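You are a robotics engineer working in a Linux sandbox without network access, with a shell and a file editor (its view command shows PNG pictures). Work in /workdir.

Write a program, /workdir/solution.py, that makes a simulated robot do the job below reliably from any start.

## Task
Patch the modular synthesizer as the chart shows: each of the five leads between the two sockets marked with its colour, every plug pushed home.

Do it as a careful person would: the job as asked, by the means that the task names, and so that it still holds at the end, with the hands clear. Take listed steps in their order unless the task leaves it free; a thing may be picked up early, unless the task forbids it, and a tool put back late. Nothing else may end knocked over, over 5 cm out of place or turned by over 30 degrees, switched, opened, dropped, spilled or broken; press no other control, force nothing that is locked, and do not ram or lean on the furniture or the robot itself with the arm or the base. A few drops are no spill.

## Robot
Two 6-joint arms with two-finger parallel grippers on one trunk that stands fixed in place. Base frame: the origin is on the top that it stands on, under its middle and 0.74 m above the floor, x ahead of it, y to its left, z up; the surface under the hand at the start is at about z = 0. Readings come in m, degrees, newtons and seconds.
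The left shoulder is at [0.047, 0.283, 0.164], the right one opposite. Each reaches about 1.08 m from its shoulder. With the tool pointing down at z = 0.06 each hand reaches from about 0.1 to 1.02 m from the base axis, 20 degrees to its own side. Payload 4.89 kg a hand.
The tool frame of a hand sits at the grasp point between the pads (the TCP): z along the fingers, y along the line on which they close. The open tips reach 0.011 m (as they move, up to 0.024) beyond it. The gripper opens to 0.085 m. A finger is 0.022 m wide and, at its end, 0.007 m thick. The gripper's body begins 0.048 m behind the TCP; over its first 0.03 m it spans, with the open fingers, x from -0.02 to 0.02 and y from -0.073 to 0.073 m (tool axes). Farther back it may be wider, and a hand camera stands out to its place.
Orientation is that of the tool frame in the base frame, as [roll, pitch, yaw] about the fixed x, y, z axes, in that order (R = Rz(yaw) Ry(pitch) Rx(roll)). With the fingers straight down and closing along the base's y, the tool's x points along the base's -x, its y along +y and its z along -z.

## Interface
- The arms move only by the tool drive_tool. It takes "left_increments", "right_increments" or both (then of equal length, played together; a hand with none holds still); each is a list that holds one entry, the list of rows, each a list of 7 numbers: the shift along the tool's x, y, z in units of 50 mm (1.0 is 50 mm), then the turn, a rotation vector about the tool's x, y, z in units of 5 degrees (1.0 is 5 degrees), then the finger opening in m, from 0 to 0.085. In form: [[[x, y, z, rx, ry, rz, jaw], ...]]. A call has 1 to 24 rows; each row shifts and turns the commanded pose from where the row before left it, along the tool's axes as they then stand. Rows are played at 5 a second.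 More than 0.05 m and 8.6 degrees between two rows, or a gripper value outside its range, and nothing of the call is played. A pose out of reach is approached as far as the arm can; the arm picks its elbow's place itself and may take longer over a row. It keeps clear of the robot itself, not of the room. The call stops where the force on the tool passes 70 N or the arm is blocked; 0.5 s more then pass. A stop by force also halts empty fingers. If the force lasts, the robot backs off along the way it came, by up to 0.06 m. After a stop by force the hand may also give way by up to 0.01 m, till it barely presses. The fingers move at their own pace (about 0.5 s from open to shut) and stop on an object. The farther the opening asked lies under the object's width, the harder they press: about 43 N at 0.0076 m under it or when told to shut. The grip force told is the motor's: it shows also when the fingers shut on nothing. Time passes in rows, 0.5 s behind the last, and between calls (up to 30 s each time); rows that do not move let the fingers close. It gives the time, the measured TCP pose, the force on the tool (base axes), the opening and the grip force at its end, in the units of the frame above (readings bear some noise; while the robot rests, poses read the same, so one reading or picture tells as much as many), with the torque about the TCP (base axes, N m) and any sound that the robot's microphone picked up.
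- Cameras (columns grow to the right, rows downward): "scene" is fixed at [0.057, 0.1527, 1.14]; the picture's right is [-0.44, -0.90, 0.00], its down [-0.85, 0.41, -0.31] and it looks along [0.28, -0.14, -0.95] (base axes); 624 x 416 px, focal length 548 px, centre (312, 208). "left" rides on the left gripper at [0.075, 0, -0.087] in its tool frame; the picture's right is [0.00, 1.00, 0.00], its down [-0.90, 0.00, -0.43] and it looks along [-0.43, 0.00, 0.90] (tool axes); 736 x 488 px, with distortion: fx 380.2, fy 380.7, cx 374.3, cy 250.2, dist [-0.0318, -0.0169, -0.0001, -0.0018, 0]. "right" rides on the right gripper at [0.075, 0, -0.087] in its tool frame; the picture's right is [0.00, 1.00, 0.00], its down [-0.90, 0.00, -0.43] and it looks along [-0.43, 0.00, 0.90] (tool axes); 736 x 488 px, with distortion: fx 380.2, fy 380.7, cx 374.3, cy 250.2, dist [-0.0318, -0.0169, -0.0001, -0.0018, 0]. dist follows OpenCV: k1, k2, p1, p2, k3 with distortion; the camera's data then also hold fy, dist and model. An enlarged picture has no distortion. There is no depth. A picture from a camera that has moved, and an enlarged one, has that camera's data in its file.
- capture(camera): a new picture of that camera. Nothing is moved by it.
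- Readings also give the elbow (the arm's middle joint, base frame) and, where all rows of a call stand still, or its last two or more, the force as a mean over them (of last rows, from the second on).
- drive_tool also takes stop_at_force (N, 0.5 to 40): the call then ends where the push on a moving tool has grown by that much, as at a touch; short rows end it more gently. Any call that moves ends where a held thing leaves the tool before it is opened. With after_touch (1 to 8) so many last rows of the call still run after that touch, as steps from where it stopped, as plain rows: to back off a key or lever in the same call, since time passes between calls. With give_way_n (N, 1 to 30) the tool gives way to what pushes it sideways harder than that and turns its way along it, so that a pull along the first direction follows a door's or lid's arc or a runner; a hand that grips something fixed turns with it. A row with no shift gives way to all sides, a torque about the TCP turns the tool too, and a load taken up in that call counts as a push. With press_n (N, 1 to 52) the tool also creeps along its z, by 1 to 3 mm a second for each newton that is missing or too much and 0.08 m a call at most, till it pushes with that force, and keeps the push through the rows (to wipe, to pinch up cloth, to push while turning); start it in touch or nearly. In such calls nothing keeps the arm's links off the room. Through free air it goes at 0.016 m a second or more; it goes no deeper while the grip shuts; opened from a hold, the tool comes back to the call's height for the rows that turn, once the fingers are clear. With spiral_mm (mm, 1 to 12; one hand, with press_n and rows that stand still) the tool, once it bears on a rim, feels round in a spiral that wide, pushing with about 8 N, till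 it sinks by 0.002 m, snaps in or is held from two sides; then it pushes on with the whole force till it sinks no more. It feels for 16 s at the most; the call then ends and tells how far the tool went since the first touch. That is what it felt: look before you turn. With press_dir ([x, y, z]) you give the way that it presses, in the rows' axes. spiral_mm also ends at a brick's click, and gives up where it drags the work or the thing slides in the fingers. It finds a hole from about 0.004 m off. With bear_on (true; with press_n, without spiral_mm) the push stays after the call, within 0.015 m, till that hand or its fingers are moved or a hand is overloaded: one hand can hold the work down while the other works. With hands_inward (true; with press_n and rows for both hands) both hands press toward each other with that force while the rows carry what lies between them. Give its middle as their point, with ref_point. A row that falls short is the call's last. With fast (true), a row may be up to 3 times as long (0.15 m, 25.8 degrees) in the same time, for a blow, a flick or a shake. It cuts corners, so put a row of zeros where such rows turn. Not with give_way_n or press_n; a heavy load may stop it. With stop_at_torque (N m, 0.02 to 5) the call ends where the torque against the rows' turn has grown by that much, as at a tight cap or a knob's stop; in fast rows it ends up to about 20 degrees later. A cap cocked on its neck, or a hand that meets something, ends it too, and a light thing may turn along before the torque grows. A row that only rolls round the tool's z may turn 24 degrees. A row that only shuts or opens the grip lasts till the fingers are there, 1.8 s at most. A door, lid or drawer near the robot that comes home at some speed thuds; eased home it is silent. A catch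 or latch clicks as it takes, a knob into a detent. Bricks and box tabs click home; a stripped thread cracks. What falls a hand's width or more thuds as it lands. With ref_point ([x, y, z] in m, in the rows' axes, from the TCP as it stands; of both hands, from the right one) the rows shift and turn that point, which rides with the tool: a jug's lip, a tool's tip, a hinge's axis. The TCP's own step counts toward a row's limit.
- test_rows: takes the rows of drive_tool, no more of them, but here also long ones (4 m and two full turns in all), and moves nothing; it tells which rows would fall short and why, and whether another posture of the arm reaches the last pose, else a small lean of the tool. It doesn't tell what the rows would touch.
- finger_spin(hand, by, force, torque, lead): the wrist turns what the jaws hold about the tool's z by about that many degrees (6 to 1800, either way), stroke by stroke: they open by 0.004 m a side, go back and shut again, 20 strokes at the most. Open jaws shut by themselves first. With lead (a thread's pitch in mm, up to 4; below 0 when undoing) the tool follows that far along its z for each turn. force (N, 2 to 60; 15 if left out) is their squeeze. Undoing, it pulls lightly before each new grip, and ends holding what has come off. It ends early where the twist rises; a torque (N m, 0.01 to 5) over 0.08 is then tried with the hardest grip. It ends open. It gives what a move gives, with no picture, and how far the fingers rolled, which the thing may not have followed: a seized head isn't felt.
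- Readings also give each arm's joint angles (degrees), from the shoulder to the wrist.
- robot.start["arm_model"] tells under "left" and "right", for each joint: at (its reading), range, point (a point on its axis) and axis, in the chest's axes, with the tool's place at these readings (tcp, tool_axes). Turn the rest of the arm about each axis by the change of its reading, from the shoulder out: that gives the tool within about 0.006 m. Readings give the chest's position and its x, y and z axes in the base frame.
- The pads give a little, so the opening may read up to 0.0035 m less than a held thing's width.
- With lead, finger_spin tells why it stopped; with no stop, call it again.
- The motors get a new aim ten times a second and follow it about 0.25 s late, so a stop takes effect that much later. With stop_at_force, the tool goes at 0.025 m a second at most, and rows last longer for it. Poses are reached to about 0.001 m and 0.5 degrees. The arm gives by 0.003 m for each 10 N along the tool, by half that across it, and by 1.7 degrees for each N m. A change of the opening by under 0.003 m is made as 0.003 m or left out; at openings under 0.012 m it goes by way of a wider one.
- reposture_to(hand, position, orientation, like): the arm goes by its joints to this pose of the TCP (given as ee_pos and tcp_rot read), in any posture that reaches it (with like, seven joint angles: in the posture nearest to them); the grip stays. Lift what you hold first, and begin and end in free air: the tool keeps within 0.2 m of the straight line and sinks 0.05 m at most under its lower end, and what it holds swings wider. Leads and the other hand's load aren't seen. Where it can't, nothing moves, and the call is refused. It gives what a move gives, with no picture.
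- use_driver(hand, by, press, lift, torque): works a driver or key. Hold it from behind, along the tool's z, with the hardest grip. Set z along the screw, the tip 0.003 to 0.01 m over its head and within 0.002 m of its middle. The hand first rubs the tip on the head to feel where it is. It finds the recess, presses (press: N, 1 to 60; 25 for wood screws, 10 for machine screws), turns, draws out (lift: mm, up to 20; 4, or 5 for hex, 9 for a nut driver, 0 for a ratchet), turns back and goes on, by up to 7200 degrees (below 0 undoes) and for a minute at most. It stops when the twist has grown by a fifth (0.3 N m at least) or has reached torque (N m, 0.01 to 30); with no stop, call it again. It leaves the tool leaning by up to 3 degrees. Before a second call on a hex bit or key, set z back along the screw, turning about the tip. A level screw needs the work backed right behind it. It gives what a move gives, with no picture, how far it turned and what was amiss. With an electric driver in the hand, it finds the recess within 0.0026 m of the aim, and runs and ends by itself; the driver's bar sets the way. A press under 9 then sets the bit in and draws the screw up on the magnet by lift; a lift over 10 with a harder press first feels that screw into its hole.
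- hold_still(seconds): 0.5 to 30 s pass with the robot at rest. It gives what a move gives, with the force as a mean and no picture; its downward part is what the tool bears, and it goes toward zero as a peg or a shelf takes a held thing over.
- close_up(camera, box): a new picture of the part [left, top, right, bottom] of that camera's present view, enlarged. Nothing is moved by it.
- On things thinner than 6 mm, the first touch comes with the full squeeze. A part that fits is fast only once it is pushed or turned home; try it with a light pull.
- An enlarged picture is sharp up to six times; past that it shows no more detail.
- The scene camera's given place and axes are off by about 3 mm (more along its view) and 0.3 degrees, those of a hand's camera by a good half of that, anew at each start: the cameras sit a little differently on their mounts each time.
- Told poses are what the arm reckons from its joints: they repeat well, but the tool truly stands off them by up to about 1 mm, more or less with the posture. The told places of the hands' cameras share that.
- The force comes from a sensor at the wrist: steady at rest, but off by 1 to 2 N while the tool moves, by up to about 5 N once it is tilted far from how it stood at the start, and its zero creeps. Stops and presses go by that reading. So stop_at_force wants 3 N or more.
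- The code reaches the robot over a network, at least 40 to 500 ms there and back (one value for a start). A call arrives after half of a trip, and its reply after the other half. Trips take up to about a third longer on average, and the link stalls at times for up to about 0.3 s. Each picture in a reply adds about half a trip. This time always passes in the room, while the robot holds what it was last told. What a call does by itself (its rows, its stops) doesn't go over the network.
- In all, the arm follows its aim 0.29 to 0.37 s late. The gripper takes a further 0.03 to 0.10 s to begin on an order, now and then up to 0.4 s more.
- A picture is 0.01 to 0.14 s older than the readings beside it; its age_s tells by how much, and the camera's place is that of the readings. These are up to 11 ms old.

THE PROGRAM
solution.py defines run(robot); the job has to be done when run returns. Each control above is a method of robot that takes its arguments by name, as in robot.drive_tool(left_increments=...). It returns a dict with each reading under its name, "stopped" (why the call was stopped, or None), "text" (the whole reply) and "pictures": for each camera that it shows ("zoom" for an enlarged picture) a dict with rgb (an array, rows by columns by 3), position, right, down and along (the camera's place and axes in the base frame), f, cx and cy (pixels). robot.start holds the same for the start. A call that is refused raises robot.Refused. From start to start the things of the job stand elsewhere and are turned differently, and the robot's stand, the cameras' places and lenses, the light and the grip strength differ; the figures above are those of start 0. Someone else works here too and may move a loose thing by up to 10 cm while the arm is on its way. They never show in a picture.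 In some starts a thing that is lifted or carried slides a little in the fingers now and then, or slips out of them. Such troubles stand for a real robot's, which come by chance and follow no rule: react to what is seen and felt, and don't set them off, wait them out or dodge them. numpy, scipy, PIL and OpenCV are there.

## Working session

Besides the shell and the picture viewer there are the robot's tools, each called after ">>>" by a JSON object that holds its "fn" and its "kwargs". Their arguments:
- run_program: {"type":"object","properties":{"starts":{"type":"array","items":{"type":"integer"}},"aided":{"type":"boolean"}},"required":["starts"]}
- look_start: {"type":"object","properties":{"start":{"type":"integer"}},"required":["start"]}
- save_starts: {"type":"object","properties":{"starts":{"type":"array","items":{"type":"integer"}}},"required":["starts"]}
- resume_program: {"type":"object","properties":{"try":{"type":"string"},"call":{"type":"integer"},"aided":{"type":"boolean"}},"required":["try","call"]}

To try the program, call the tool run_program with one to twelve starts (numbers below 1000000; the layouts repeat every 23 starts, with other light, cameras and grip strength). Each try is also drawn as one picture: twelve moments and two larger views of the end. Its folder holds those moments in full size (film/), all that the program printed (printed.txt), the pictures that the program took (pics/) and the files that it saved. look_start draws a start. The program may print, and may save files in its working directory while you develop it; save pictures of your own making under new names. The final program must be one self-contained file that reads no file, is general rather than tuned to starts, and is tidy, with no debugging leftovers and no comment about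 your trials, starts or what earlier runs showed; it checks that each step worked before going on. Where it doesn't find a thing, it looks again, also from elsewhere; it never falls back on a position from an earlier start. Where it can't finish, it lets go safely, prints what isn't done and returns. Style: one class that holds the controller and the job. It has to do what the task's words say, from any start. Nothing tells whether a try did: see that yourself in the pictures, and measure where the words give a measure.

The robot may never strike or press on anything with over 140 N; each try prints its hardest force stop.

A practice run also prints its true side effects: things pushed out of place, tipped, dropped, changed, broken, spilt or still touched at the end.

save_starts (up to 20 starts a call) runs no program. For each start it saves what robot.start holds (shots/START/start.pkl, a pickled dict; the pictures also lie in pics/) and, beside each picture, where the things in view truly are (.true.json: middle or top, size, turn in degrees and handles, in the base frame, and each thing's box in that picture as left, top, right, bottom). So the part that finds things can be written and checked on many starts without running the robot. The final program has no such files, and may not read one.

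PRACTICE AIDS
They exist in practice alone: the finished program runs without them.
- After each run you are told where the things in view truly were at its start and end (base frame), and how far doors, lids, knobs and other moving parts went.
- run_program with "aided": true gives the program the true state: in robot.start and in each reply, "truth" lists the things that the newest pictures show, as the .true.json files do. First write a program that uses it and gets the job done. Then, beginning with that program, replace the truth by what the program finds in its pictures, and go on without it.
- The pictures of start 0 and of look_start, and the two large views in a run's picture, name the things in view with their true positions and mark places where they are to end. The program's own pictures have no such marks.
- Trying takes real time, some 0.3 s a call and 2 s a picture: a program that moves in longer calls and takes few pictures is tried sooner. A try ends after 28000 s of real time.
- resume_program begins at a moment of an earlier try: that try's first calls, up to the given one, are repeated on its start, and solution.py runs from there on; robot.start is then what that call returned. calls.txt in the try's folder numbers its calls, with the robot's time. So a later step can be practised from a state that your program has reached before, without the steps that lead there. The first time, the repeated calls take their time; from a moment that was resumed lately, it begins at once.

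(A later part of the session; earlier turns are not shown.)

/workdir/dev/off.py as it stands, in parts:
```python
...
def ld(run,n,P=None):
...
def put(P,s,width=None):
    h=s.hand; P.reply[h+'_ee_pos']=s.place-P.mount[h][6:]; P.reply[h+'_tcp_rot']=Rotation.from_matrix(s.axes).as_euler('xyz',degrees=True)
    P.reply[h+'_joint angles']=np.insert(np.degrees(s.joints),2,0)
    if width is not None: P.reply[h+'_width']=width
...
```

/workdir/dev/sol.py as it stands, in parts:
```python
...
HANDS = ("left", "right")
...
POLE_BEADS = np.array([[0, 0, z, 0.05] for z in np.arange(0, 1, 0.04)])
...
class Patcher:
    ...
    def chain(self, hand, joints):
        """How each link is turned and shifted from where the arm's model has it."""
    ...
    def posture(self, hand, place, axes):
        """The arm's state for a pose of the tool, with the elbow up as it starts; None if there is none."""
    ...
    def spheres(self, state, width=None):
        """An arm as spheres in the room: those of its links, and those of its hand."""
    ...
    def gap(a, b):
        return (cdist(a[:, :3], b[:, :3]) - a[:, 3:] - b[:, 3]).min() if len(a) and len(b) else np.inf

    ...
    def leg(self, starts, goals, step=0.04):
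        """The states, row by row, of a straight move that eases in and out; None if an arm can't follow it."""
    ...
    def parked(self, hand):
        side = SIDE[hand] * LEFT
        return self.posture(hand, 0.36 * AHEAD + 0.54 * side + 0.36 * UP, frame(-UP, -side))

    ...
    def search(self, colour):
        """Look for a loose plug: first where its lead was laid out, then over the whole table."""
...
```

```bash
cd /workdir; cat dev/base.py dev/off.py dev/resume.py dev/lg.sh dev/sb.sh dev/ed.py; cat dev/e6.py
```

```text
import numpy as np, cv2, pickle, time
from scipy.spatial.transform import Rotation as Rot

def unit(v):
    v=np.asarray(v,float); return v/np.linalg.norm(v)
def frame(z,xhint):
    z=unit(z); x=np.asarray(xhint,float); x=unit(x-z*(x@z)); return np.column_stack([x,np.cross(z,x),z])
UP=np.array([0,0,1.])
class X:
    def __init__(s,robot):
        s.r=robot; s.last=robot.start; s.jaw={h:robot.start[h+'_width'] for h in('left','right')}; s.n=0
        s.jaw={h:min(.085,v) for h,v in s.jaw.items()}
    def pose(s,h):
        return np.array(s.last[h+'_ee_pos']),Rot.from_euler('xyz',s.last[h+'_tcp_rot'],degrees=True).as_matrix()
    def rows(s,h,way,jaw,step=.045,turn=8.):
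        p,R=s.pose(h); out=[]
        for q,Q in way:
            q=np.asarray(q,float); Q=R if Q is None else Q
            rv=Rot.from_matrix(R.T@Q).as_rotvec()
            n=max(1,int(np.ceil(max(np.linalg.norm(q-p)/step,np.degrees(np.linalg.norm(rv))/turn))))
            d=(q-p)/n
            for i in range(n):
                out.append([*(R.T@d/.05),*(np.degrees(rv)/n/5),jaw]); R=R@Rot.from_rotvec(rv/n).as_matrix()
            p=q
        return [[float(v) for v in r] for r in out]
    def go(s,h,p,R=None,jaw=None,step=.045,turn=8.,**kw):
        if jaw is not None: s.jaw[h]=jaw
        rows=s.rows(h,[(p,R)],s.jaw[h],step,turn)
        for i in range(0,len(rows),24):
            t=time.time()
            s.last=s.r.drive_tool(**{h+'_increments':[rows[i:i+24]]},**kw)
            if s.last['stopped']: print('STOP',s.last['stopped']); break
        q,Q=s.pose(h)
        print(h,'t=%.1f'%s.last['time_s'],'err mm',np.round((q-p)*1000,1),'deg',0 if R is None else round(np.degrees(Rot.from_matrix(R.T@Q).magnitude()),2),'F',s.last[h+'_ft_force'],'w',s.last[h+'_width'],s.last[h+'_finger_force'],'j',s.last[h+'_joint angles'],list(s.last.get('pictures',{})))
        return s.last
    def grip(s,h,jaw):
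        s.jaw[h]=jaw
        s.last=s.r.drive_tool(**{h+'_increments':[[[0,0,0,0,0,0,jaw]]]})
        print('grip',h,s.last[h+'_width'],s.last[h+'_finger_force'],s.last[h+'_ft_force'],s.last[h+'_ee_pos'])
    def shot(s,cam,name,box=None):
        r=s.r.capture(camera=cam) if box is None else s.r.close_up(camera=cam,box=box)
        p=list(r['pictures'].values())[0]
        p=dict(p); p['state']={k:v for k,v in s.last.items() if k not in('pictures','arm_model')}
        pickle.dump(p,open(name+'.pkl','wb')); cv2.imwrite(name+'.png',p['rgb'][...,::-1])
        return r
def look(eye,tgt,up=UP):
    a=unit(np.array(tgt)-np.array(eye)); u=unit(up-a*(up@a)); c,s=.9027,.4303
    R=frame(a*c+u*s,u*c-a*s)
    return np.array(eye)-R@[.075,0,-.087],R
def az(a): return np.array([np.cos(np.radians(a)),np.sin(np.radians(a)),0])
import pickle,json,numpy as np,cv2,time
from types import SimpleNamespace as R
import sol
from sol import *
sol.Patcher.log=lambda self,*a: print(' '.join('%.3f' % v if isinstance(v, (float, np.floating)) else str(v) for v in a))
def mk(s): return Patcher(R(start=pickle.load(open(f'/workdir/shots/{s}/start.pkl','rb'))))
def vw(P,hand,f):
    p=pickle.load(open(f,'rb')); P.reply=p['state']; return P.develop(hand,p)
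def truth(s): return json.load(open(f'/workdir/shots/{s}/pics/000_scene.true.json'))['things']
import glob,re
def ld(run,n,P=None):
    f=glob.glob(f'/workdir/runs/{run}/v{n:03d}_*.pkl')[0]
    v,keep=pickle.load(open(f,'rb')); v.rgb=cv2.imread(f[:-4]+'.jpg')[...,::-1].astype(np.float32); v.tints={}
    if P is None:
        s=int(re.search(r'start(\d+)',run).group(1)); P=mk(s%23 if s%23<12 else 0); P.offline=True
    vars(P).update(keep)
    caps=sorted(glob.glob(f'/workdir/runs/{run}/pics/*_left.png')+glob.glob(f'/workdir/runs/{run}/pics/*_right.png'),key=lambda f:int(f.split('/')[-1].split('_')[0]))
    caps=[c for c in caps if not c.split('/')[-1].startswith('000')]
    first=int(re.search(r'v(\d+)_',sorted(glob.glob(f'/workdir/runs/{run}/v*.pkl'))[0]).group(1))
    last=int(re.search(r"v(\d+)_",sorted(glob.glob(f"/workdir/runs/{run}/v*.pkl"))[-1]).group(1)); c=caps[n-last-1]; pic=json.load(open(c[:-4]+'.json')); pic['rgb']=cv2.imread(c)[...,::-1]
    assert v.hand in c
    v=P.develop(v.hand,pic)
    return P,v
def draw(P,v,colour,plug,search=.002,z=4,half=70):
    c=P.project(v,point_on(plug,.04)); o=np.round(c-half)
    M=np.array([[z,0,-o[0]*z+(z-1)/2],[0,z,-o[1]*z+(z-1)/2]],float)
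    im=cv2.warpAffine(np.clip(v.rgb[...,::-1],0,255).astype(np.uint8),M,(2*half*z,2*half*z),flags=cv2.INTER_CUBIC)
    T=lambda p:tuple(int(round(x)) for x in M@[*p,1])
    pts,out=P.outline(v,plug); seen=P.visible(v,pts)&P.visible(v,pts+.001*out)
    for p,s in zip(P.project(v,pts),seen): cv2.circle(im,T(p),2,(255,255,255) if s else (255,0,0),-1)
    for p in P.edges(v,colour,plug,search).pixels: cv2.circle(im,T(p),4,(0,255,0),1)
    cv2.drawMarker(im,T(P.project(v,plug.tip)),(255,255,0),cv2.MARKER_CROSS,10)
    return im
def show(ims,cols=4):
    ims=list(ims)+[np.zeros_like(ims[0])]*(-len(ims)%cols)
    cv2.imwrite('/workdir/pics/a.png',np.vstack([np.hstack(ims[i:i+cols]) for i in range(0,len(ims),cols)]))
def put(P,s,width=None):
    h=s.hand; P.reply[h+'_ee_pos']=s.place-P.mount[h][6:]; P.reply[h+'_tcp_rot']=Rotation.from_matrix(s.axes).as_euler('xyz',degrees=True)
    P.reply[h+'_joint angles']=np.insert(np.degrees(s.joints),2,0)
    if width is not None: P.reply[h+'_width']=width
def snapat(run,t):
    return [int(b) for a,b in re.findall(r'^ *([\d.]+) snap v(\d+)',open(f'/workdir/runs/{run}/log.txt').read(),re.M) if float(a)<=t][-1]
"""resume.py RUN VIEWNUM 'python code using p' : solution.py that restores the state at that picture; prints the call number"""
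import sys,glob,base64,pickle,subprocess,re,zlib
sys.path.insert(0,'/workdir/dev')
run,n,code=sys.argv[1],int(sys.argv[2]),sys.argv[3]
v,keep=pickle.load(open(glob.glob(f'/workdir/runs/{run}/v{n:03d}_*.pkl')[0],'rb'))
s=int(re.search(r'start(\d+)',run).group(1))
start=keep.pop('start',None) or {k:v for k,v in pickle.load(open(f'/workdir/shots/{s}/start.pkl','rb')).items() if k!='pictures'}
blob=base64.b64encode(zlib.compress(pickle.dumps((start,keep)))).decode()
body='\n'.join('        '+l for l in code.splitlines())
open('/tmp/res.py','w').write(f'''
def run(robot):
    import traceback,base64,zlib
    start,keep=_pickle.loads(zlib.decompress(base64.b64decode("{blob}")))
    p=Patcher(Record(start=start)); p.robot=robot; vars(p).update(keep); _N[0]={n}; _START.update(start)
    try:
{body}
    except Exception as e: print(repr(e)[:200]); p.log(traceback.format_exc())
    print(p.filled)
''')
subprocess.run(['python3','/workdir/dev/build.py','/tmp/res.py'])
caps=[l for l in open(f'/workdir/runs/{run}/calls.txt') if 'capture' in l]
first=int(re.search(r'v(\d+)_',sorted(glob.glob(f'/workdir/runs/{run}/v*.pkl'))[0]).group(1))
print(caps[n-1][:80] if len(caps)>=n else ('rel',caps[n-first][:80]))
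#!/bin/bash
# lg.sh RUN FROM_T TO_T : compact log
awk -v a=${2:-0} -v b=${3:-99999} '($1+0>=a && $1+0<=b) || $1+0==0' /workdir/runs/$1/log.txt | grep -v -E "${4:-^$}" | sed -E 's/ +/ /g; s/array//g; s/\[ /[/g; s/ \]/]/g' | cut -c1-${5:-200}
#!/bin/bash
# sb.sh RUNPREFIX : setbacks and snags of each start
for d in $(ls -d /workdir/runs/$1_start* | sort -V); do echo "== ${d##*start}: $(grep -E 'SETBACK|SNAG|UNPLUG|INSPECT|Error|FAULT drop' $d/log.txt | sed -E 's/ +/ /g; s/^ //; s/\.[0-9] / /; s/SETBACK (the )?//; s/SNAG.*/SNAG/; s/ plug is no longer where it was seen/ gone/; s/a move met with resistance/resist/; s/ was found//' | cut -c1-45 | head -${2:-14} | tr '\n' ';')"; done
import re,glob
def sub(f,a,b):
    f=glob.glob('/workdir/src/%s*'%f)[0]; s=open(f).read(); assert s.count(a)==1,(f,s.count(a),a); open(f,'w').write(s.replace(a,b))
def method(name,text):
    """replace (or with empty text delete) a method wherever it is"""
    for f in sorted(glob.glob('/workdir/src/*.py')):
        s=open(f).read()
        m=re.search(r'(    @staticmethod\n)?    def %s\(.*?\n\n(?=    def |    @|    # ---|\Z)'%name,s,re.S)
        if m:
            open(f,'w').write(s[:m.start()]+(text.strip('\n')+'\n\n' if text else '')+s[m.end():]); return
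    raise KeyError(name)
def run(robot):
    import traceback
    p=Patcher(robot); t=_time.time()
    try: p.run()
    except Exception as e: print(repr(e)[:200]); p.log(traceback.format_exc())
    print(len(p.filled))
```

```bash
cd /workdir; cat dev/trace.py; sed -n 1,8p runs/027_start53/calls.txt | cut -c1-400; cat runs/027_start53/log.txt | cut -c1-900 | tail -20
```

```text
# ---- development only
import re as _re, pickle as _pickle, time as _time
np.set_printoptions(precision=2, suppress=True, linewidth=200)
_LOG = None
def _log(self, *a):
    global _LOG
    if _LOG is None: _LOG = open('log.txt', 'w')
    _LOG.write('%6.1f ' % self.reply['time_s'] + _re.sub(r'np\.float\d+\((-?\d+\.?\d{0,2})\d*\)', r'\1', ' '.join('%.3f' % v if isinstance(v, (float, np.floating)) else str(v) for v in a)).replace('\n ', ' ') + '\n'); _LOG.flush()
Patcher.log = _log
Patcher.dump = lambda self, view: None
_N = [0]
_START = {}
def _dump(self, view):
    if getattr(self, 'offline', False) or not hasattr(self.robot, 'capture'): return
    _N[0] += 1
    name = 'v%03d_%s' % (_N[0], view.hand[0])
    img = np.clip(view.rgb, 0, 255).astype(np.uint8)
    cv2.imwrite(name + '.jpg', img[..., ::-1], [cv2.IMWRITE_JPEG_QUALITY, 95, cv2.IMWRITE_JPEG_SAMPLING_FACTOR, cv2.IMWRITE_JPEG_SAMPLING_FACTOR_444])
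    keep = {k: v for k, v in vars(self).items() if k not in ('robot', 'shapes', 'loose', 'reply', 'arms', 'random')}
    keep['reply'] = {k: v for k, v in self.reply.items() if k not in ('pictures', 'arm_model')}
    if not _START: _START.update({k: v for k, v in self.robot.start.items() if k != 'pictures'})
    keep['start'] = _START
    keep['loose'] = {c: [Record(tip=p.tip, axis=p.axis) for p in ps] for c, ps in self.loose.items()}
    _pickle.dump((Record(**{k: v for k, v in vars(view).items() if k not in ('rgb', 'tints')}), keep), open(name + '.pkl', 'wb'))
    view.name = name
    self.log('snap', name)
Patcher.dump = _dump
def _scene(self):
    if not SCENES: return
    p = self.robot.close_up(camera='scene', box=[130, 60, 490, 400])['pictures']['zoom']
    cv2.imwrite('s%04d.jpg' % self.reply['time_s'], p['rgb'][..., ::-1])
Patcher.scene = _scene
SCENES = True
1 3.7 s drive_tool
2 7.2 s drive_tool
3 11.1 s drive_tool
4 13.0 s drive_tool
5 17.7 s drive_tool
6 19.8 s drive_tool
left_tcp_rot: [-179.3, -42.3, -166.2]
left_ft_force: [17.5, 3.9, 5.1]
left_moment: [-0.21, -0.32, 0.37]
left_width: 0.0143
left_finger_force: 0.6
left_joint angles: [43.1, 18.9, 0.0, 82.1, 75.3, 55.2, 49.1]
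left_elbow: [0.1559, 0.321, 0.566]
right_ee_pos: [0.2158, -0.1238, 0.2546]
right_tcp_rot: [170.4, 73.1, 167.2]
right_ft_force: [106.0, 33.3, 26.2]
right_moment: [-2.43, 4.61, 3.36]
right_width: 0.0477
right_finger_force: 0.1
right_joint angles: [78.9, -6.5, 0.0, 147.8, 167.3, 161.4, 65.7]
right_elbow: [0.0441, -0.4659, 0.586]
right joints allow a turn about the tool's z of: [100.0, -140.0]
chest position: [-0.0002, 0.0001, 0.1639]
chest axes: [[1.0, 0.0, 0.0], [0.0, 1.0, -0.0002], [0.0, 0.0002, 1.0]]
stops so far: 1, the hardest at 236 N
stopped in row 2 (right hand): the force on the tool passed its limit at 236 N (the readings are from after the stop); the commanded pose is now the measured one
```

```bash
cd /workdir; cat runs/027_start53/log.txt | cut -c1-400 | head -40; cat runs/028_start53/log.txt | cut -c1-200 | tail -12; grep -n -B12 -A10 'STOP' runs/025_start53/log.txt | cut -c1-260 | sed -n 1,60p
```

```text
   3.7   at left [359.8 539.8 359.6] err [-0.2 -0.2 -0.4] 0.173 F [-0.2 -0.3 -0.6] w 0.085 j [-46. -27. 108.  81.  90.  44.] D 0
   7.2   at right [ 123.9 -253.9  170.6] err [-0.36 -0.01  0.06] 0.269 F [ 0.2 -1.1  0.9] w 0.030 j [ 61. -29. 138.  87. 117. 132.] D 0
  11.1   at right [ 195.9 -154.8  249.1] err [ 0.86 -0.57  0.55] 0.475 F [ 1.3 -0.7  0.2] w 0.030 j [ 74. -22. 158. 184. 142.  37.] D 0
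  13.0   at right [ 122.4 -170.7  282.7] err [ 0.52  0.03 -0.42] 0.232 F [ 2.  -0.2 -0.2] w 0.030 j [ 95. -35. 150. 137. 154.  67.] D 0
  17.7   at left [ 257.4 -138.1  268.9] err [-1.15  0.3  -0.06] 0.237 F [-1.1  1.1  1. ] w 0.014 j [43. 19. 82. 75. 55. 49.] D 0
  17.7 time_s: 17.7
left_ee_pos: [0.2574, -0.1381, 0.2689]
left_tcp_rot: [-179.3, -42.4, -166.1]
left_ft_force: [-1.1, 1.1, 1.0]
left_moment: [-0.13, -0.25, 0.16]
left_width: 0.0139
left_finger_force: 0.2
left_joint angles: [43.1, 18.8, 0.0, 82.2, 75.3, 55.1, 49.1]
left_elbow: [0.155, 0.3209, 0.5659]
right_ee_pos: [0.1223, -0.171, 0.2827]
right_tcp_rot: [179.3, 66.0, -165.8]
right_ft_force: [1.9, -0.5, -0.2]
right_moment: [-0.07, 0.04, 0.05]
right_width: 0.0301
right_finger_force: 0.0
right_joint angles: [95.0, -34.9, 0.0, 150.2, 136.5, 154.1, 67.1]
right_elbow: [0.0738, -0.6629, 0.513]
left joints allow a turn about the tool's z of: [220.0, -120.0]
chest position: [-0.0002, -0.0, 0.1639]
chest axes: [[1.0, -0.0001, 0.0], [0.0001, 1.0, 0.0], [0.0, 0.0, 1.0]]
  19.8 STOP stopped in row 2 (right hand): the force on the tool passed its limit at 236 N (the readings are from after the stop); the commanded pose is now the measured one
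  19.8 0 0 {} stopped in row 2 (right hand): the force on the tool passed its limit at 236 N (the readings are from after the stop); the commanded pose is now the measured one [ 79.  -6. 148. 167. 161.  66.] [ 79. -46. 142. 104. 145.  76.]
  19.8 time_s: 19.8
left_ee_pos: [0.2579, -0.1382, 0.2688]
left_tcp_rot: [-179.3, -42.3, -166.2]
left_ft_force: [17.5, 3.9, 5.1]
left_moment: [-0.21, -0.32, 0.37]
left_width: 0.0143
left_finger_force: 0.6
left_joint angles: [43.1, 18.9, 0.0, 82.1, 75.3, 55.2, 49.1]
left_elbow: [0.1559, 0.321, 0.566]
right_ee_pos: [0.2158, -0.1238, 0.2546]
right_tcp_rot: [170.4, 73.1, 167.2]
right_ft_force: [106.0, 33.3, 26.2]
right_moment: [-2.43, 4.61, 3.36]
  39.0 fine6 1 ok [ 91. -40. 147. 121. 152.  74.] [ 91. -40. 147. 121. 151.  73.] None 
  39.9 fine6 1 ok [ 88. -42. 145. 116. 150.  74.] [ 88. -42. 145. 115. 150.  75.] None 
  40.8 fine6 1 ok [ 85. -43. 144. 109. 148.  77.] [ 85. -43. 144. 110. 148.  76.] None 
  41.7 fine6 1 ok [ 82. -45. 143. 107. 146.  76.] [ 82. -44. 143. 107. 146.  76.] None 
  42.6 fine6 1 ok [ 79. -45. 142. 103. 145.  76.] [ 79. -46. 141. 103. 145.  76.] None 
  48.1 back 24 ok [ 95. -35. 150. 135. 154.  68.] [ 95. -35. 150. 136. 154.  67.] None 
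  48.9 row 1 ok [ 94. -37. 149. 132. 153.  68.] [ 94. -37. 149. 131. 153.  69.] None 
  49.8 row 1 ok [ 91. -40. 146. 120. 151.  73.] [ 91. -40. 147. 120. 151.  73.] None 
  50.7 row 1 ok [ 85. -43. 144. 110. 148.  76.] [ 85. -43. 144. 110. 148.  76.] None 
  51.6 row 1 ok [ 79. -45. 141. 103. 145.  76.] [ 79. -46. 141. 103. 145.  76.] None 
  57.1 back 24 ok [ 95. -35. 150. 135. 154.  68.] [ 95. -35. 150. 136. 154.  67.] None 
  58.6 all 4 ok [ 79. -46. 142. 104. 145.  75.] [ 79. -46. 141. 103. 145.  76.] None 
71-  87.5   cand blue [ 249.03 -268.18   54.14] [-0.85  0.16 -0.5 ] 0.531 0.556 0.500 0 [-1.05 -0.15]
72-  87.5   cand blue [ 143.4  -292.71   12.14] [ 0.9  -0.13  0.42] 0.518 0.488 1.000 0 [-0.43 -0.01]
73-  87.5   cand purple [ 556.28 -288.38    6.25] [0.48 0.88 0.01] 1.400 0.600 1.000 26 [0.3 0.9]
74-  87.5   cand purple [ 514.09 -265.61    5.87] [0.48 0.88 0.02] 1.400 0.600 1.000 26 [0.31 1.06]
75-  87.5 choices [(0.36, 'left', array([ 577., -250.,    7.])), (0.29, 'left', array([ 535., -227.,    7.]))]
76-  87.5 PICK left purple [ 535.31 -226.75    7.  ] [0.48 0.88 0.  ]
77-  90.9   at left [ 529.89 -237.05  125.81] err [0.57 0.67 0.31] 0.386 F [-0.1 -0.6  0.2] w 0.085 j [ 45.  47.  55. 103.  90. -73.] D 0
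78-  90.9 grip 0.000 0.030 [0. 0. 1.] [ 0.  0. -1.]
79-  92.6   at left [ 528.99 -238.05   75.51] err [-0.33 -0.33  0.01] 0.357 F [0.1 0.1 0.7] w 0.030 j [ 45.  50.  59. 108.  90. -74.] D 0
80-  92.6 snap v017_l
81-  92.6 still (0.77, 20, array([0.28, 1.17, 0.07]))
82-  94.2   at left [ 529.19 -237.65   32.11] err [-0.13  0.07 -1.39] 0.386 F [-0.1  0.   0.5] w 0.030 j [ 45.  52.  60. 112.  90. -74.] D 0
83:  96.3 STOP stopped in row 6 (left hand): the force on the tool changed by as much as was asked; the commanded pose now lies on the row's line, as far along as the tool got
84-  97.1   down [-0.13 -0.03 -0.99] stopped in row 6 (left hand): the force on the tool changed by as much as was asked; the commanded pose now lies on the row's line, as far along as the tool got
85-  98.4   jaw left 0.000 0.006 35.100 [0.1 0.  0.4]
86- 100.5   at left [ 529.39 -237.95  125.01] err [ 0.07 -0.23 -0.49] 0.357 F [-0.5  0.3 -0.6] w 0.006 j [ 45.  48.  54. 102.  90. -74.] D 0
87- 103.6   at left [ 499.09 -251.85  251.81] err [-0.91 -0.28  0.3 ] 0.277 F [-0.3  0.9  0. ] w 0.006 j [ 40.  31.  75. 128.  67. -45.] D 0
88- 103.6 meeting -0.102
89- 103.6 HANDOVER left [ 499.11 -250.19  230.31] [-0.    0.85 -0.52]
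90- 106.1   at right [ 534.41 -363.05  334.79] err [ 0.16  0.15 -0.63] 0.145 F [2.3 1.3 1. ] w 0.040 j [-29.  -2.  97.  70.  53.  52.] D 0
91- 106.1 snap v018_r
92- 107.9   at right [ 464.21 -363.45  335.79] err [-0.04 -0.07  0.48] 0.266 F [2.  0.9 0.3] w 0.040 j [-34. -11. 105.  65.  55.  46.] D 0
93- 107.9 snap v019_r
--
140- 179.2   cand blue [ 175.98 -271.36    6.32] [-0.62  0.77 -0.11] 1.212 0.653 0.875 13 [ 0.32 -0.12]
141- 179.2   cand blue [ 178.42 -275.44    6.  ] [ 0.71 -0.63  0.33] 0.944 1.043 0.952 19 [0.29 0.19]
142- 179.2   cand purple [ 408.54 -375.68    6.18] [ 0.59 -0.8   0.1 ] 1.400 0.600 1.000 26 [0.29 0.48]
143- 179.2   cand purple [ 333.68 -160.02   69.85] [ 0.54 -0.65 -0.54] 0.803 0.486 0.833 4 [0.49 0.04]
144- 179.2 choices [(-1.24, 'right', array([ 434., -412.,    7.]))]
145- 179.2 PICK right purple [ 433.96 -411.67    7.  ] [ 0.57 -0.82  0.  ]
146- 190.5   at right [ 427.41 -401.55  125.79] err [ 0.62 -0.12  0.29] 0.227 F [0.4 0.  0.6] w 0.085 j [ -18.  -12.  135.  123.   90. -143.] D 0
147- 190.5 grip 0.000 0.030 [0. 0. 1.] [ 0. -0. -1.]
148- 192.2   at right [ 426.61 -400.85   75.49] err [-0.18  0.58 -0.01] 0.540 F [0.5 0.4 0.2] w 0.030 j [ -19.   -6.  139.  134.   90. -144.] D 0
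149- 192.2 snap v026_r
150- 192.2 still (0.92, 24, array([ 0.81, -0.94,  0.12]))
151- 193.8   at right [ 427.31 -402.15   34.09] err [ 0.52 -0.72  0.59] 0.227 F [ 0.  -0.1  0.3] w 0.030 j [ -18.    1.  142.  143.   90. -143.] D 0
152: 196.0 STOP stopped in row 7 (right hand): the force on the tool changed by as much as was asked; the commanded pose now lies on the row's line, as far along as the tool got
153- 196.9   down [ 0.22  0.68 -1.01] stopped in row 7 (right hand): the force on the tool changed by as much as was asked; the commanded pose now lies on the row's line, as far along as the tool got
154- 198.1   jaw right 0.000 0.006 35.400 [ 0.2  0.6 -0.1]
155- 202.8   at right [ 426.21 -401.95  125.79] err [-0.58 -0.52  0.29] 0.227 F [ 0.5  0.4 -0.4] w 0.006 j [ -18.  -12.  135.  123.   90. -143.] D 0
156- 208.7   at right [ 350.41 -448.25  181.49] err [ 0.41 -0.13 -0.18] 0.400 F [1.6 1.2 0.2] w 0.006 j [ -52.  -22.  131.   83.   71. -147.] D 0
157- 208.7 meeting 0.460
158- 208.7 HANDOVER right [ 350.43 -450.13  159.82] [ 0.01 -0.85 -0.52]
159- 216.1   at left [ 314.99 -337.35  265.11] err [ 0.34  0.31 -0.16] 0.218 F [-0.8  1.8  1.1] w 0.040 j [ 55.  27.  88. 152.  67. 153.] D 0
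160- 216.1 snap v027_l
161- 218.7   at left [ 383.29 -337.75  265.11] err [-1.35 -0.58 -0.16] 0.103 F [-1.4  1.7  0.7] w 0.040 j [ 50.  31.  82. 148.  64. 149.] D 0
162- 218.7 snap v028_l
--
189- 290.6   cand yellow [376.68 273.19   3.7 ] [ 0.   -1.   -0.01] 1.400 0.600 1.000 26 [0.62 0.7 ]
190- 290.6   cand yellow [376.65 273.22   3.66] [ 0.   -1.   -0.01] 1.400 0.600 1.000 26 [0.65 0.69]
191- 290.6   cand green [458.2  246.72   4.67] [-0.3  -0.95  0.05] 1.400 0.600 1.000 26 [0.22 0.61]
192- 290.6   cand green [504.22 232.22   3.53] [-0.3  -0.95 -0.01] 1.400 0.600 0.963 25 [0.24 0.68]
193- 290.6 choices [(-0.07, 'left', array([445., 204.,   7.])), (-0.09, 'left', array([491., 190.,   7.]))]
194- 290.6 PICK left green [490.51 189.68   7.  ] [-0.3  -0.95  0.  ]
195- 293.2   at left [494.89 201.85 125.31] err [ 0.58  0.25 -0.19] 0.468 F [ 0.2 -0.1  0.1] w 0.085 j [ 11.   6. 118. 124.  90.  83.] D 0
196- 293.2 grip 0.000 0.030 [0. 0. 1.] [-0. -0. -1.]
197- 294.7   at left [494.79 202.15  75.51] err [0.48 0.55 0.01] 0.169 F [0.  0.  0.5] w 0.029 j [ 11.  10. 122. 132.  90.  83.] D 0
198- 294.7 snap v033_l
199- 294.7 still (0.77, 20, array([-0.8 , -1.39,  0.07]))
200- 296.3   at left [494.49 200.65  33.51] err [ 0.22 -0.86  0.01] 0.376 F [0.1 0.3 0.4] w 0.029 j [ 11.  15. 124. 140.  90.  83.] D 0
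```

```bash
cd /workdir; cat > /tmp/a.py <<'E'
from off import *
P,v=ld('025_start53',5); p=P
def st(h,j):
    j=np.radians(j); arm=p.arms[h]; T,s=p.chain(h,j)[-1]
    return p.posture(h,T@arm.tcp+s,T@arm.tool)
home=st('right',[95,-35,150,136,154,67]); L=st('left',[43,19,82,75,55,49])
put(p,home,.03); put(p,L,.014)
way=p.leg({'right':home},{'right':p.parked('right')})
la,pa=p.spheres(L,.014)
for w in (.03,.085):
  for k,s in enumerate([{'right':home}]+way[:6]):
    s=s['right']; l,pm=p.spheres(s,w)
    print(w,k,np.degrees(s.joints).round(),(s.place*1000).round(),'palm-palm %.0f palm-Llinks %.0f links-Lpalm %.0f links-links %.0f | own: palm-upper %.0f palm-fore %.0f wrist-upper %.0f pole %.0f'%tuple(1000*x for x in (p.gap(pm,pa),p.gap(pm,np.vstack(la)),p.gap(np.vstack(l),pa),p.gap(np.vstack(l),np.vstack(la)),p.gap(pm,np.vstack(l[:2])),p.gap(pm[pm[:,3]<.04],l[2]),p.gap(np.vstack(l[3:]),np.vstack(l[:2])),p.gap(np.vstack([*l[2:],pm]),POLE_BEADS))))
print(np.degrees(p.arms['right'].limits), np.degrees(p.arms['left'].limits))
E
dev/py /tmp/a.py; grep -n -E 'STOP.*(limit|blocked)' runs/025_start53/log.txt | head -5 | cut -c1-250
```

```text
0.03 0 [ 95. -35. 150. 136. 154.  67.] [ 122. -171.  283.] palm-palm 94 palm-Llinks 264 links-Lpalm 195 links-links 321 | own: palm-upper 124 palm-fore 14 wrist-upper 69 pole 72
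0.03 1 [ 94. -36. 149. 131. 153.  69.] [ 125. -176.  284.] palm-palm 92 palm-Llinks 263 links-Lpalm 194 links-links 318 | own: palm-upper 123 palm-fore 15 wrist-upper 75 pole 76
0.03 2 [ 91. -40. 147. 120. 152.  73.] [ 135. -191.  287.] palm-palm 86 palm-Llinks 259 links-Lpalm 191 links-links 312 | own: palm-upper 120 palm-fore 19 wrist-upper 91 pole 89
0.03 3 [ 86. -43. 144. 110. 148.  76.] [ 149. -212.  292.] palm-palm 79 palm-Llinks 255 links-Lpalm 191 links-links 306 | own: palm-upper 118 palm-fore 26 wrist-upper 110 pole 110
0.03 4 [ 79. -45. 141. 103. 145.  76.] [ 162. -232.  296.] palm-palm 81 palm-Llinks 249 links-Lpalm 195 links-links 304 | own: palm-upper 117 palm-fore 33 wrist-upper 123 pole 115
0.03 5 [ 71. -48. 140.  99. 141.  74.] [ 175. -253.  300.] palm-palm 92 palm-Llinks 240 links-Lpalm 203 links-links 300 | own: palm-upper 116 palm-fore 39 wrist-upper 133 pole 110
0.03 6 [ 62. -50. 138.  97. 138.  70.] [ 188. -273.  304.] palm-palm 97 palm-Llinks 228 links-Lpalm 194 links-links 273 | own: palm-upper 116 palm-fore 45 wrist-upper 141 pole 110
0.085 0 [ 95. -35. 150. 136. 154.  67.] [ 122. -171.  283.] palm-palm 109 palm-Llinks 267 links-Lpalm 195 links-links 321 | own: palm-upper 122 palm-fore 2 wrist-upper 69 pole 69
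0.085 1 [ 94. -36. 149. 131. 153.  69.] [ 125. -176.  284.] palm-palm 107 palm-Llinks 264 links-Lpalm 194 links-links 318 | own: palm-upper 121 palm-fore 3 wrist-upper 75 pole 73
0.085 2 [ 91. -40. 147. 120. 152.  73.] [ 135. -191.  287.] palm-palm 96 palm-Llinks 258 links-Lpalm 191 links-links 312 | own: palm-upper 116 palm-fore 8 wrist-upper 91 pole 84
0.085 3 [ 86. -43. 144. 110. 148.  76.] [ 149. -212.  292.] palm-palm 84 palm-Llinks 251 links-Lpalm 191 links-links 306 | own: palm-upper 111 palm-fore 15 wrist-upper 110 pole 102
0.085 4 [ 79. -45. 141. 103. 145.  76.] [ 162. -232.  296.] palm-palm 75 palm-Llinks 244 links-Lpalm 195 links-links 304 | own: palm-upper 107 palm-fore 21 wrist-upper 123 pole 115
0.085 5 [ 71. -48. 140.  99. 141.  74.] [ 175. -253.  300.] palm-palm 75 palm-Llinks 234 links-Lpalm 203 links-links 300 | own: palm-upper 106 palm-fore 27 wrist-upper 133 pole 110
0.085 6 [ 62. -50. 138.  97. 138.  70.] [ 188. -273.  304.] palm-palm 82 palm-Llinks 223 links-Lpalm 194 links-links 273 | own: palm-upper 107 palm-fore 33 wrist-upper 141 pole 110
[[-170.  170.]
 [ -95.  112.]
 [   2.  164.]
 [ -66.  273.]
 [-170.  170.]
 [-175.  175.]] [[-170.  170.]
 [ -95.  112.]
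 [   2.  164.]
 [ -66.  273.]
 [-170.  170.]
 [-175.  175.]]
693:1337.7 STOP stopped in row 2 (right hand): the force on the tool passed its limit at 240 N (the readings are from after the stop); the commanded pose is now the measured one
```

```bash
cd /workdir; cat > /tmp/a.py <<'E'
from off import *
P,v=ld('025_start53',5); p=P
rows=[]
for f in sorted(glob.glob('/workdir/runs/0[12][0-9]_start*/log.txt')):
    run=f.split('/')[-2]
    if int(run[:3])<15 or int(run[:3])>25: continue
    for l in open(f):
        m=re.search(r'^ *([\d.]+) +at (\w+) .* w ([\d.]+) j \[(.*?)\]',l)
        if m: rows.append((run,float(m[1]),m[2],float(m[3]),tuple(float(x) for x in m[4].split())))
print(len(rows))
out=[]
for run,t,h,w,j in rows:
    jj=np.radians(j); arm=p.arms[h]; T,s=p.chain(h,jj)[-1]
    S=Record(hand=h,place=T@arm.tcp+s,axes=T@arm.tool,joints=jj)
    l,pm=p.spheres(S,w); _,po=p.spheres(S,.085)
    out.append((p.gap(pm[pm[:,3]<.04],l[2]),p.gap(po[po[:,3]<.04],l[2]),p.gap(pm,np.vstack(l[:2])),p.gap(np.vstack(l[3:]),np.vstack(l[:2])),p.gap(np.vstack([*l[2:],pm]),POLE_BEADS),p.gap(l[1],POLE_BEADS)))
out=np.array(out)*1000
for k,n in enumerate('palm-fore palmopen-fore palm-upper wrist-upper pole upper-pole'.split()):
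    print(n,np.percentile(out[:,k],[0,.1,.5,1,2,5,10,50]).round())
    for i in np.argsort(out[:,k])[:6]: print('    ',out[i,k].round(),rows[i])
J=np.array([r[4] for r in rows]); 
for h in HANDS:
  M=np.array([r[2]==h for r in rows])
  for k in range(6): print(h,k,np.percentile(J[M,k],[0,.1,1,5,50,95,99,99.9,100]).round())
E
dev/py /tmp/a.py
```

```text
13954
palm-fore [ 14.  22.  42.  58.  72.  79.  84. 112.]
     14.0 ('025_start53', 1335.4, 'right', 0.03, (95.0, -35.0, 150.0, 136.0, 154.0, 67.0))
     15.0 ('022_start24', 471.1, 'right', 0.014, (54.0, 14.0, 121.0, 99.0, 143.0, 132.0))
     16.0 ('025_start48', 667.0, 'right', 0.03, (97.0, -33.0, 140.0, 91.0, 155.0, 107.0))
     16.0 ('017_start2', 1400.1, 'right', 0.03, (97.0, -34.0, 140.0, 92.0, 155.0, 107.0))
     16.0 ('022_start30', 1284.0, 'right', 0.03, (97.0, -34.0, 140.0, 92.0, 155.0, 106.0))
     17.0 ('022_start25', 1234.3, 'right', 0.03, (97.0, -34.0, 140.0, 92.0, 154.0, 106.0))
palmopen-fore [  1.  18.  38.  53.  72.  79.  84. 110.]
     1.0 ('025_start48', 651.1, 'right', 0.006, (78.0, -30.0, 156.0, 150.0, 154.0, 63.0))
     2.0 ('025_start53', 1335.4, 'right', 0.03, (95.0, -35.0, 150.0, 136.0, 154.0, 67.0))
     2.0 ('022_start30', 1266.0, 'right', 0.006, (78.0, -30.0, 155.0, 150.0, 153.0, 62.0))
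     2.0 ('022_start25', 1218.1, 'right', 0.006, (78.0, -30.0, 156.0, 151.0, 153.0, 62.0))
     2.0 ('017_start2', 1385.1, 'right', 0.006, (78.0, -31.0, 156.0, 151.0, 153.0, 62.0))
     3.0 ('017_start7', 1576.5, 'right', 0.006, (78.0, -31.0, 156.0, 150.0, 153.0, 63.0))
palm-upper [ 15.  27.  52.  68.  86. 109. 139. 283.]
     15.0 ('017_start2', 1354.7, 'right', 0.085, (44.0, -54.0, 142.0, 84.0, 107.0, 104.0))
     15.0 ('022_start25', 1185.8, 'right', 0.085, (43.0, -54.0, 142.0, 84.0, 107.0, 104.0))
     15.0 ('025_start48', 625.4, 'right', 0.085, (44.0, -54.0, 142.0, 84.0, 107.0, 105.0))
     18.0 ('025_start53', 1185.8, 'right', 0.085, (56.0, -50.0, 141.0, 83.0, 106.0, 117.0))
     19.0 ('017_start8', 1304.0, 'right', 0.085, (-25.0, -57.0, 141.0, 83.0, 90.0, 55.0))
     20.0 ('015_start8', 699.4, 'right', 0.085, (-27.0, -58.0, 141.0, 83.0, 90.0, 53.0))
wrist-upper [ 18.  26.  41.  59.  83. 118. 153. 243.]
     18.0 ('022_start28', 659.8, 'left', 0.03, (41.0, -22.0, 158.0, 135.0, 100.0, 97.0))
     19.0 ('015_start11', 937.1, 'right', 0.03, (-3.0, -21.0, 158.0, 136.0, 90.0, -46.0))
     19.0 ('017_start6', 1211.3, 'right', 0.03, (36.0, -21.0, 158.0, 137.0, 90.0, 96.0))
     19.0 ('025_start53', 1317.1, 'right', 0.006, (74.0, -21.0, 158.0, 185.0, 142.0, 36.0))
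     19.0 ('017_start8', 1318.3, 'right', 0.03, (3.0, -20.0, 158.0, 137.0, 100.0, 91.0))
     19.0 ('022_start31', 954.6, 'right', 0.03, (3.0, -20.0, 158.0, 137.0, 100.0, 91.0))
pole [  4.  16.  24.  27.  34.  49.  68. 140.]
     4.0 ('017_start2', 869.3, 'right', 0.03, (65.0, 32.0, 121.0, 186.0, 87.0, -4.0))
     6.0 ('022_start25', 637.0, 'right', 0.03, (65.0, 26.0, 120.0, 180.0, 87.0, -4.0))
     6.0 ('017_start2', 867.6, 'right', 0.03, (65.0, 26.0, 120.0, 180.0, 87.0, -4.0))
     7.0 ('022_start25', 635.3, 'right', 0.085, (65.0, 20.0, 118.0, 171.0, 87.0, -4.0))
     7.0 ('017_start2', 878.7, 'right', 0.006, (65.0, 20.0, 118.0, 172.0, 87.0, -4.0))
     7.0 ('017_start2', 866.1, 'right', 0.085, (65.0, 20.0, 118.0, 172.0, 87.0, -4.0))
upper-pole [ 24.  26.  37.  41.  48.  67.  78. 151.]
     24.0 ('025_start47', 219.6, 'right', 0.03, (-45.0, -40.0, 119.0, 56.0, 68.0, -139.0))
     24.0 ('022_start28', 1458.2, 'left', 0.03, (-45.0, -40.0, 119.0, 56.0, 68.0, -140.0))
     25.0 ('022_start28', 235.5, 'right', 0.006, (-54.0, -37.0, 127.0, 64.0, 72.0, -149.0))
     25.0 ('018_start5', 207.6, 'right', 0.006, (-54.0, -37.0, 127.0, 64.0, 72.0, -148.0))
     25.0 ('015_start5', 195.7, 'right', 0.006, (-54.0, -37.0, 127.0, 64.0, 72.0, -149.0))
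     25.0 ('022_start33', 207.7, 'right', 0.006, (-55.0, -37.0, 127.0, 63.0, 72.0, -149.0))
left 0 [-69. -53. -47. -46.  11.  54.  56.  65.  86.]
left 1 [-67. -59. -46. -34.  -7.  40.  51.  58.  62.]
left 2 [ 15.  23.  32.  63. 110. 140. 151. 156. 158.]
left 3 [ 18.  30.  41.  63. 107. 148. 155. 162. 169.]
left 4 [ 40.  45.  50.  59.  90. 105. 113. 130. 142.]
left 5 [-171. -166. -150. -132.   40.  149.  153.  166.  168.]
right 0 [-63. -60. -56. -46.  24.  55.  64.  78.  97.]
right 1 [-64. -58. -50. -38.  -9.  29.  42.  51.  53.]
right 2 [ 16.  19.  49.  73. 111. 144. 153. 157. 158.]
right 3 [ 27.  28.  45.  62. 106. 150. 159. 181. 208.]
right 4 [ 47.  47.  50.  54.  90. 108. 127. 153. 155.]
right 5 [-168. -166. -150. -135.   44.  147.  156.  172.  173.]
```

```bash
cd /workdir; dev/lg.sh 025_start47 0 99999 'cand|  at |snap|slide|probe|STOP|jaw|standing|pushed|hold |seen|still|down' 210 | head -120
```

```text
 45.8 panel 13 rms 0.163 [1.05 1.14 -0.7 3.92 -2.44 -0.5 0.3 0.06 -0.13 0.01 0.01 1.26 0.35 -4.38 -1.36 -0.3 -0.06 0.13 60.85]
 45.8 dots 12
 45.8 patch {'red': [10, 12], 'yellow': [11, 4], 'green': [5, 2], 'blue': [9, 7], 'purple': [1, 3]} wall 0.696 [[286.78 336.55 386.24 336.64 386.47 287.01 336.79 386.57 287.14 336.92 386.7 337.01 386.77] [-161.
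 77.7 loose {'red': [([148., 82., 7.]), ([189., 106., 7.])], 'yellow': [([348., 271., 7.]), ([385., 245., 7.])], 'green': [([526., 236., 7.]), ([579., 261., 7.])], 'blue': [([178., -198., 7.]), ([224., -186., 7
 77.7 order [(0.17, 'red'), (0.7, 'yellow'), (0.49, 'green'), (0.44, 'blue'), (0.09, 'purple')]
 77.7 choices [(0.38, 'left', ([380., -294., 7.])), (0.57, 'left', ([340., -321., 7.])), (0.8, 'right', ([380., -294., 7.])), (0.7, 'right', ([340., -321., 7.]))]
 85.8 choices [(0.57, 'left', ([340., -321., 7.])), (0.38, 'left', ([380., -295., 7.]))]
 85.8 PICK left purple [380.1 -294.72 7.] [-0.55 0.84 0.]
 88.2 grip 0.000 0.030 [0. 0. 1.] [-0. 0. -1.]
 101.3 meeting -0.224
 101.3 HANDOVER left [350.83 -299.84 230.39] [0. 0.85 -0.52]
 121.6 FAULT drop right purple barrel [350.1 -299.87 336.19]
 129.4 LAY 0.117 1 [0.5 -0.87 0.] 1.000
 138.0 INSERT right purple 1 [336.55 -161.84 60.85] [0.5 -0.87 0.]
 139.9 SETBACK the purple plug has slipped from the fingers
 150.2 order [(0.17, 'red'), (0.67, 'yellow'), (0.35, 'green'), (0.44, 'blue'), (0.09, 'purple')]
 159.1 SEARCH [366.3 285.4 0.] []
 176.3 SEARCH [366.3 -314.6 0.] [(([305.28, -322.71, 7.]), ([-0.56, 0.83, 0.])), (([359.56, -312.65, 7.]), ([0.01, 1. , 0.]))]
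 176.3 choices [(1.29, 'left', ([305., -323., 7.])), (0.67, 'left', ([360., -313., 7.])), (0.75, 'right', ([305., -323., 7.])), (0.8, 'right', ([360., -313., 7.]))]
 185.1 choices [(0.82, 'right', ([360., -313., 7.])), (0.7, 'right', ([306., -323., 7.]))]
 185.1 PICK right purple [305.87 -323.19 7.] [-0.56 0.83 0.]
 187.7 grip 0.000 0.030 [0. 0. 1.] [-0. 0. -1.]
 203.5 meeting 0.402
 203.5 HANDOVER right [300.17 -300.05 229.72] [0. -0.85 -0.53]
 234.3 LAY 0.429 3 [-0. -1. 0.] -1.000
 241.0 INSERT left purple 3 [336.64 -88.36 60.85] [-0. -1. 0.]
 286.5 order [(0.17, 'red'), (0.55, 'yellow'), (0.15, 'green'), (0.44, 'blue'), (-2, 'purple')]
 300.7 SEARCH [336.64 -308.36 0.] [(([350.55, -402.72, 7.]), ([-0.22, -0.97, 0.]))]
 300.7 choices [(2.15, 'left', ([351., -403., 7.])), (-1.21, 'right', ([351., -403., 7.]))]
 305.6 choices [(-1.21, 'right', ([351., -403., 7.]))]
 305.6 PICK right purple [350.92 -402.65 7.] [-0.23 -0.97 0.]
 308.2 grip 0.000 0.030 [0. 0. 1.] [-0. -0. -1.]
 324.6 meeting 0.580
 324.6 HANDOVER right [350.84 -350.08 160.37] [-0. -0.85 -0.52]
 353.1 INSERT left purple 1 [336.55 -161.84 60.85] [0. 1. 0.]
 379.7 SNAG [-0.2 -0.1 0.] [335.6 -163.34 118.17]
 395.4 order [(0.17, 'red'), (0.53, 'yellow'), (0.0, 'green'), (0.44, 'blue')]
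 395.4 choices [(-0.08, 'left', ([525., 236., 7.])), (0.1, 'left', ([578., 261., 7.])), (1.16, 'right', ([525., 236., 7.])), (0.91, 'right', ([578., 261., 7.]))]
 404.6 choices [(-0.08, 'left', ([525., 237., 7.])), (0.1, 'left', ([578., 263., 7.]))]
 404.6 PICK left green [525.09 237.29 7.] [0.43 -0.9 -0.]
 407.5 grip 0.000 0.030 [0. 0. 1.] [-0. 0. -1.]
 423.8 FAULT drop left green pin [500.63 238.29 160.34]
 432.0 meeting 0.726
 432.0 HANDOVER left [499.76 250.08 229.83] [-0. 0.85 -0.53]
 456.5 order [(0.17, 'red'), (0.53, 'yellow'), (0.0, 'green'), (0.44, 'blue')]
 465.5 SEARCH [366.3 285.4 0.] [(([636.49, 189.43, 7.]), ([0.31, -0.95, 0.])), (([508.44, 143.29, 7.]), ([-0.24, -0.97, 0.]))]
 465.5 choices []
 474.2 choices []
 474.2 SETBACK no green plug can be gripped
 490.8 order [(0.12, 'red'), (0.49, 'yellow'), (0.0, 'green'), (0.44, 'blue')]
 490.8 choices []
 498.1 choices []
 498.1 SETBACK no green plug can be gripped
 508.0 order [(0.12, 'red'), (0.49, 'yellow'), (0.0, 'green'), (0.44, 'blue')]
 508.0 choices []
 515.7 choices []
 515.7 SETBACK no green plug can be gripped
 527.2 order [(0.12, 'red'), (0.49, 'yellow'), (3.0, 'green'), (0.44, 'blue')]
 527.2 choices [(0.98, 'left', ([147., 82., 7.])), (0.88, 'left', ([189., 105., 7.])), (1.16, 'right', ([147., 82., 7.])), (0.3, 'right', ([189., 105., 7.]))]
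 540.9 choices [(0.49, 'right', ([189., 106., 7.])), (1.01, 'right', ([147., 82., 7.]))]
 540.9 PICK right red [189.19 105.76 7.] [0.49 -0.87 0.]
 543.5 grip 0.000 0.030 [0. 0. 1.] [0. -0. -1.]
 568.1 meeting -0.070
 568.1 HANDOVER right [250. 0.45 229.68] [0. -0.85 -0.53]
 614.6 FAULT drop left red barrel [336.34 170.71 518.5]
 630.1 LAY 0.123 12 [0.17 0.98 0.] -1.000
 650.9 INSERT left red 12 [386.77 132.7 60.85] [0.17 0.98 0.]
 654.8 SETBACK the red plug has slipped from the fingers
 666.6 order [(0.12, 'red'), (0.49, 'yellow'), (3.0, 'green'), (0.44, 'blue')]
 679.5 SEARCH [366.3 285.4 0.] [(([285.05, 232.93, 7.]), ([-1. , -0.04, -0.])), (([331.12, 388.9 , 7.]), ([-0.21, 0.98, -0.]))]
 679.5 choices [(1.54, 'left', ([285., 233., 7.])), (1.13, 'left', ([331., 389., 7.])), (4.02, 'right', ([285., 233., 7.])), (1.97, 'right', ([331., 389., 7.]))]
 686.9 choices [(1.54, 'left', ([285., 233., 7.])), (1.22, 'left', ([332., 389., 7.]))]
 686.9 PICK left red [331.71 388.76 7.] [-0.2 0.98 0.]
 694.0 grip 0.195 0.030 [0. 0. 1.] [-0. 0. -1.]
 715.6 meeting -0.104
 715.6 HANDOVER left [399.43 299.53 229.49] [0. 0.85 -0.53]
 758.3 LAY 0.550 10 [-0.77 0.64 0.] 1.000
 779.1 INSERT right red 10 [386.7 58.97 60.85] [-0.77 0.64 0.]
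 814.1 order [(-2, 'red'), (0.45, 'yellow'), (3.0, 'green'), (0.34, 'blue')]
 829.4 SEARCH [218.17 200.38 0.] [(([177.83, 187.31, 7.]), ([-0.58, 0.81, 0.]))]
 829.4 choices [(-0.56, 'left', ([178., 187., 7.])), (1.51, 'right', ([178., 187., 7.]))]
 835.4 choices [(-0.56, 'left', ([178., 187., 7.]))]
 835.4 PICK left red [178.12 187.16 7.] [-0.58 0.81 0.]
 838.2 grip 0.000 0.030 [0. 0. 1.] [-0. 0. -1.]
 866.9 meeting 0.974
 866.9 HANDOVER left [400.61 349.03 160.86] [0.01 0.85 -0.52]
 904.1 INSERT right red 12 [386.77 132.7 60.85] [-0.87 -0.5 0.]
 943.5 order [(0.3, 'yellow'), (3.0, 'green'), (0.32, 'blue')]
 943.5 choices []
 959.9 choices []
 959.9 SETBACK no yellow plug can be gripped
 970.4 order [(0.3, 'yellow'), (3.0, 'green'), (0.32, 'blue')]
 970.4 choices []
 977.6 choices []
 977.6 SETBACK no yellow plug can be gripped
 989.3 order [(0.3, 'yellow'), (3.0, 'green'), (0.32, 'blue')]
 989.3 choices []
 996.4 choices []
 996.4 SETBACK no yellow plug can be gripped
1009.4 order [(0.3, 'yellow'), (3.0, 'green'), (0.32, 'blue')]
1009.4 choices []
1018.0 choices []
1018.0 SETBACK no yellow plug can be gripped
1030.1 order [(3.3, 'yellow'), (3.0, 'green'), (0.32, 'blue')]
1030.1 choices [(2.87, 'left', ([222., -179., 7.])), (1.74, 'left', ([177., -197., 7.])), (1.87, 'right', ([222., -179., 7.])), (1.33, 'right', ([177., -197., 7.]))]
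1042.9 choices [(1.36, 'right', ([178., -198., 7.])), (1.87, 'right', ([224., -187., 7.]))]
1042.9 PICK right blue [178.19 -198.39 7.] [-0.25 0.97 -0.]
1056.9 grip 0.227 0.030 [0. 0. 1.] [0.04 -0.17 -0.98]
1084.7 meeting 0.621
1084.7 HANDOVER right [200.49 -200.34 229.17] [-0.82 -0.22 -0.52]
1143.0 LAY 0.347 9 [0.64 0.77 0.] -1.000
1164.6 INSERT left blue 9 [336.92 58.99 60.85] [0.64 0.77 0.]
1203.4 order [(3.12, 'yellow'), (3.0, 'green'), (-2, 'blue')]
1212.0 SEARCH [478.34 227.52 0.] [(([496.17, 293.03, 7.]), ([0.18, 0.98, 0.]))]
1212.0 choices [(-0.88, 'left', ([496., 293., 7.])), (0.88, 'right', ([496., 293., 7.]))]
1218.9 choices [(-0.88, 'left', ([496., 293., 7.]))]
1218.9 PICK left blue [496.16 292.51 7.] [0.18 0.98 0.]
1223.1 grip 0.000 0.030 [0. 0. 1.] [0. 0. -1.]
1248.1 meeting 0.604
1248.1 HANDOVER left [350.56 348.73 160.16] [-0.01 0.85 -0.52]
```

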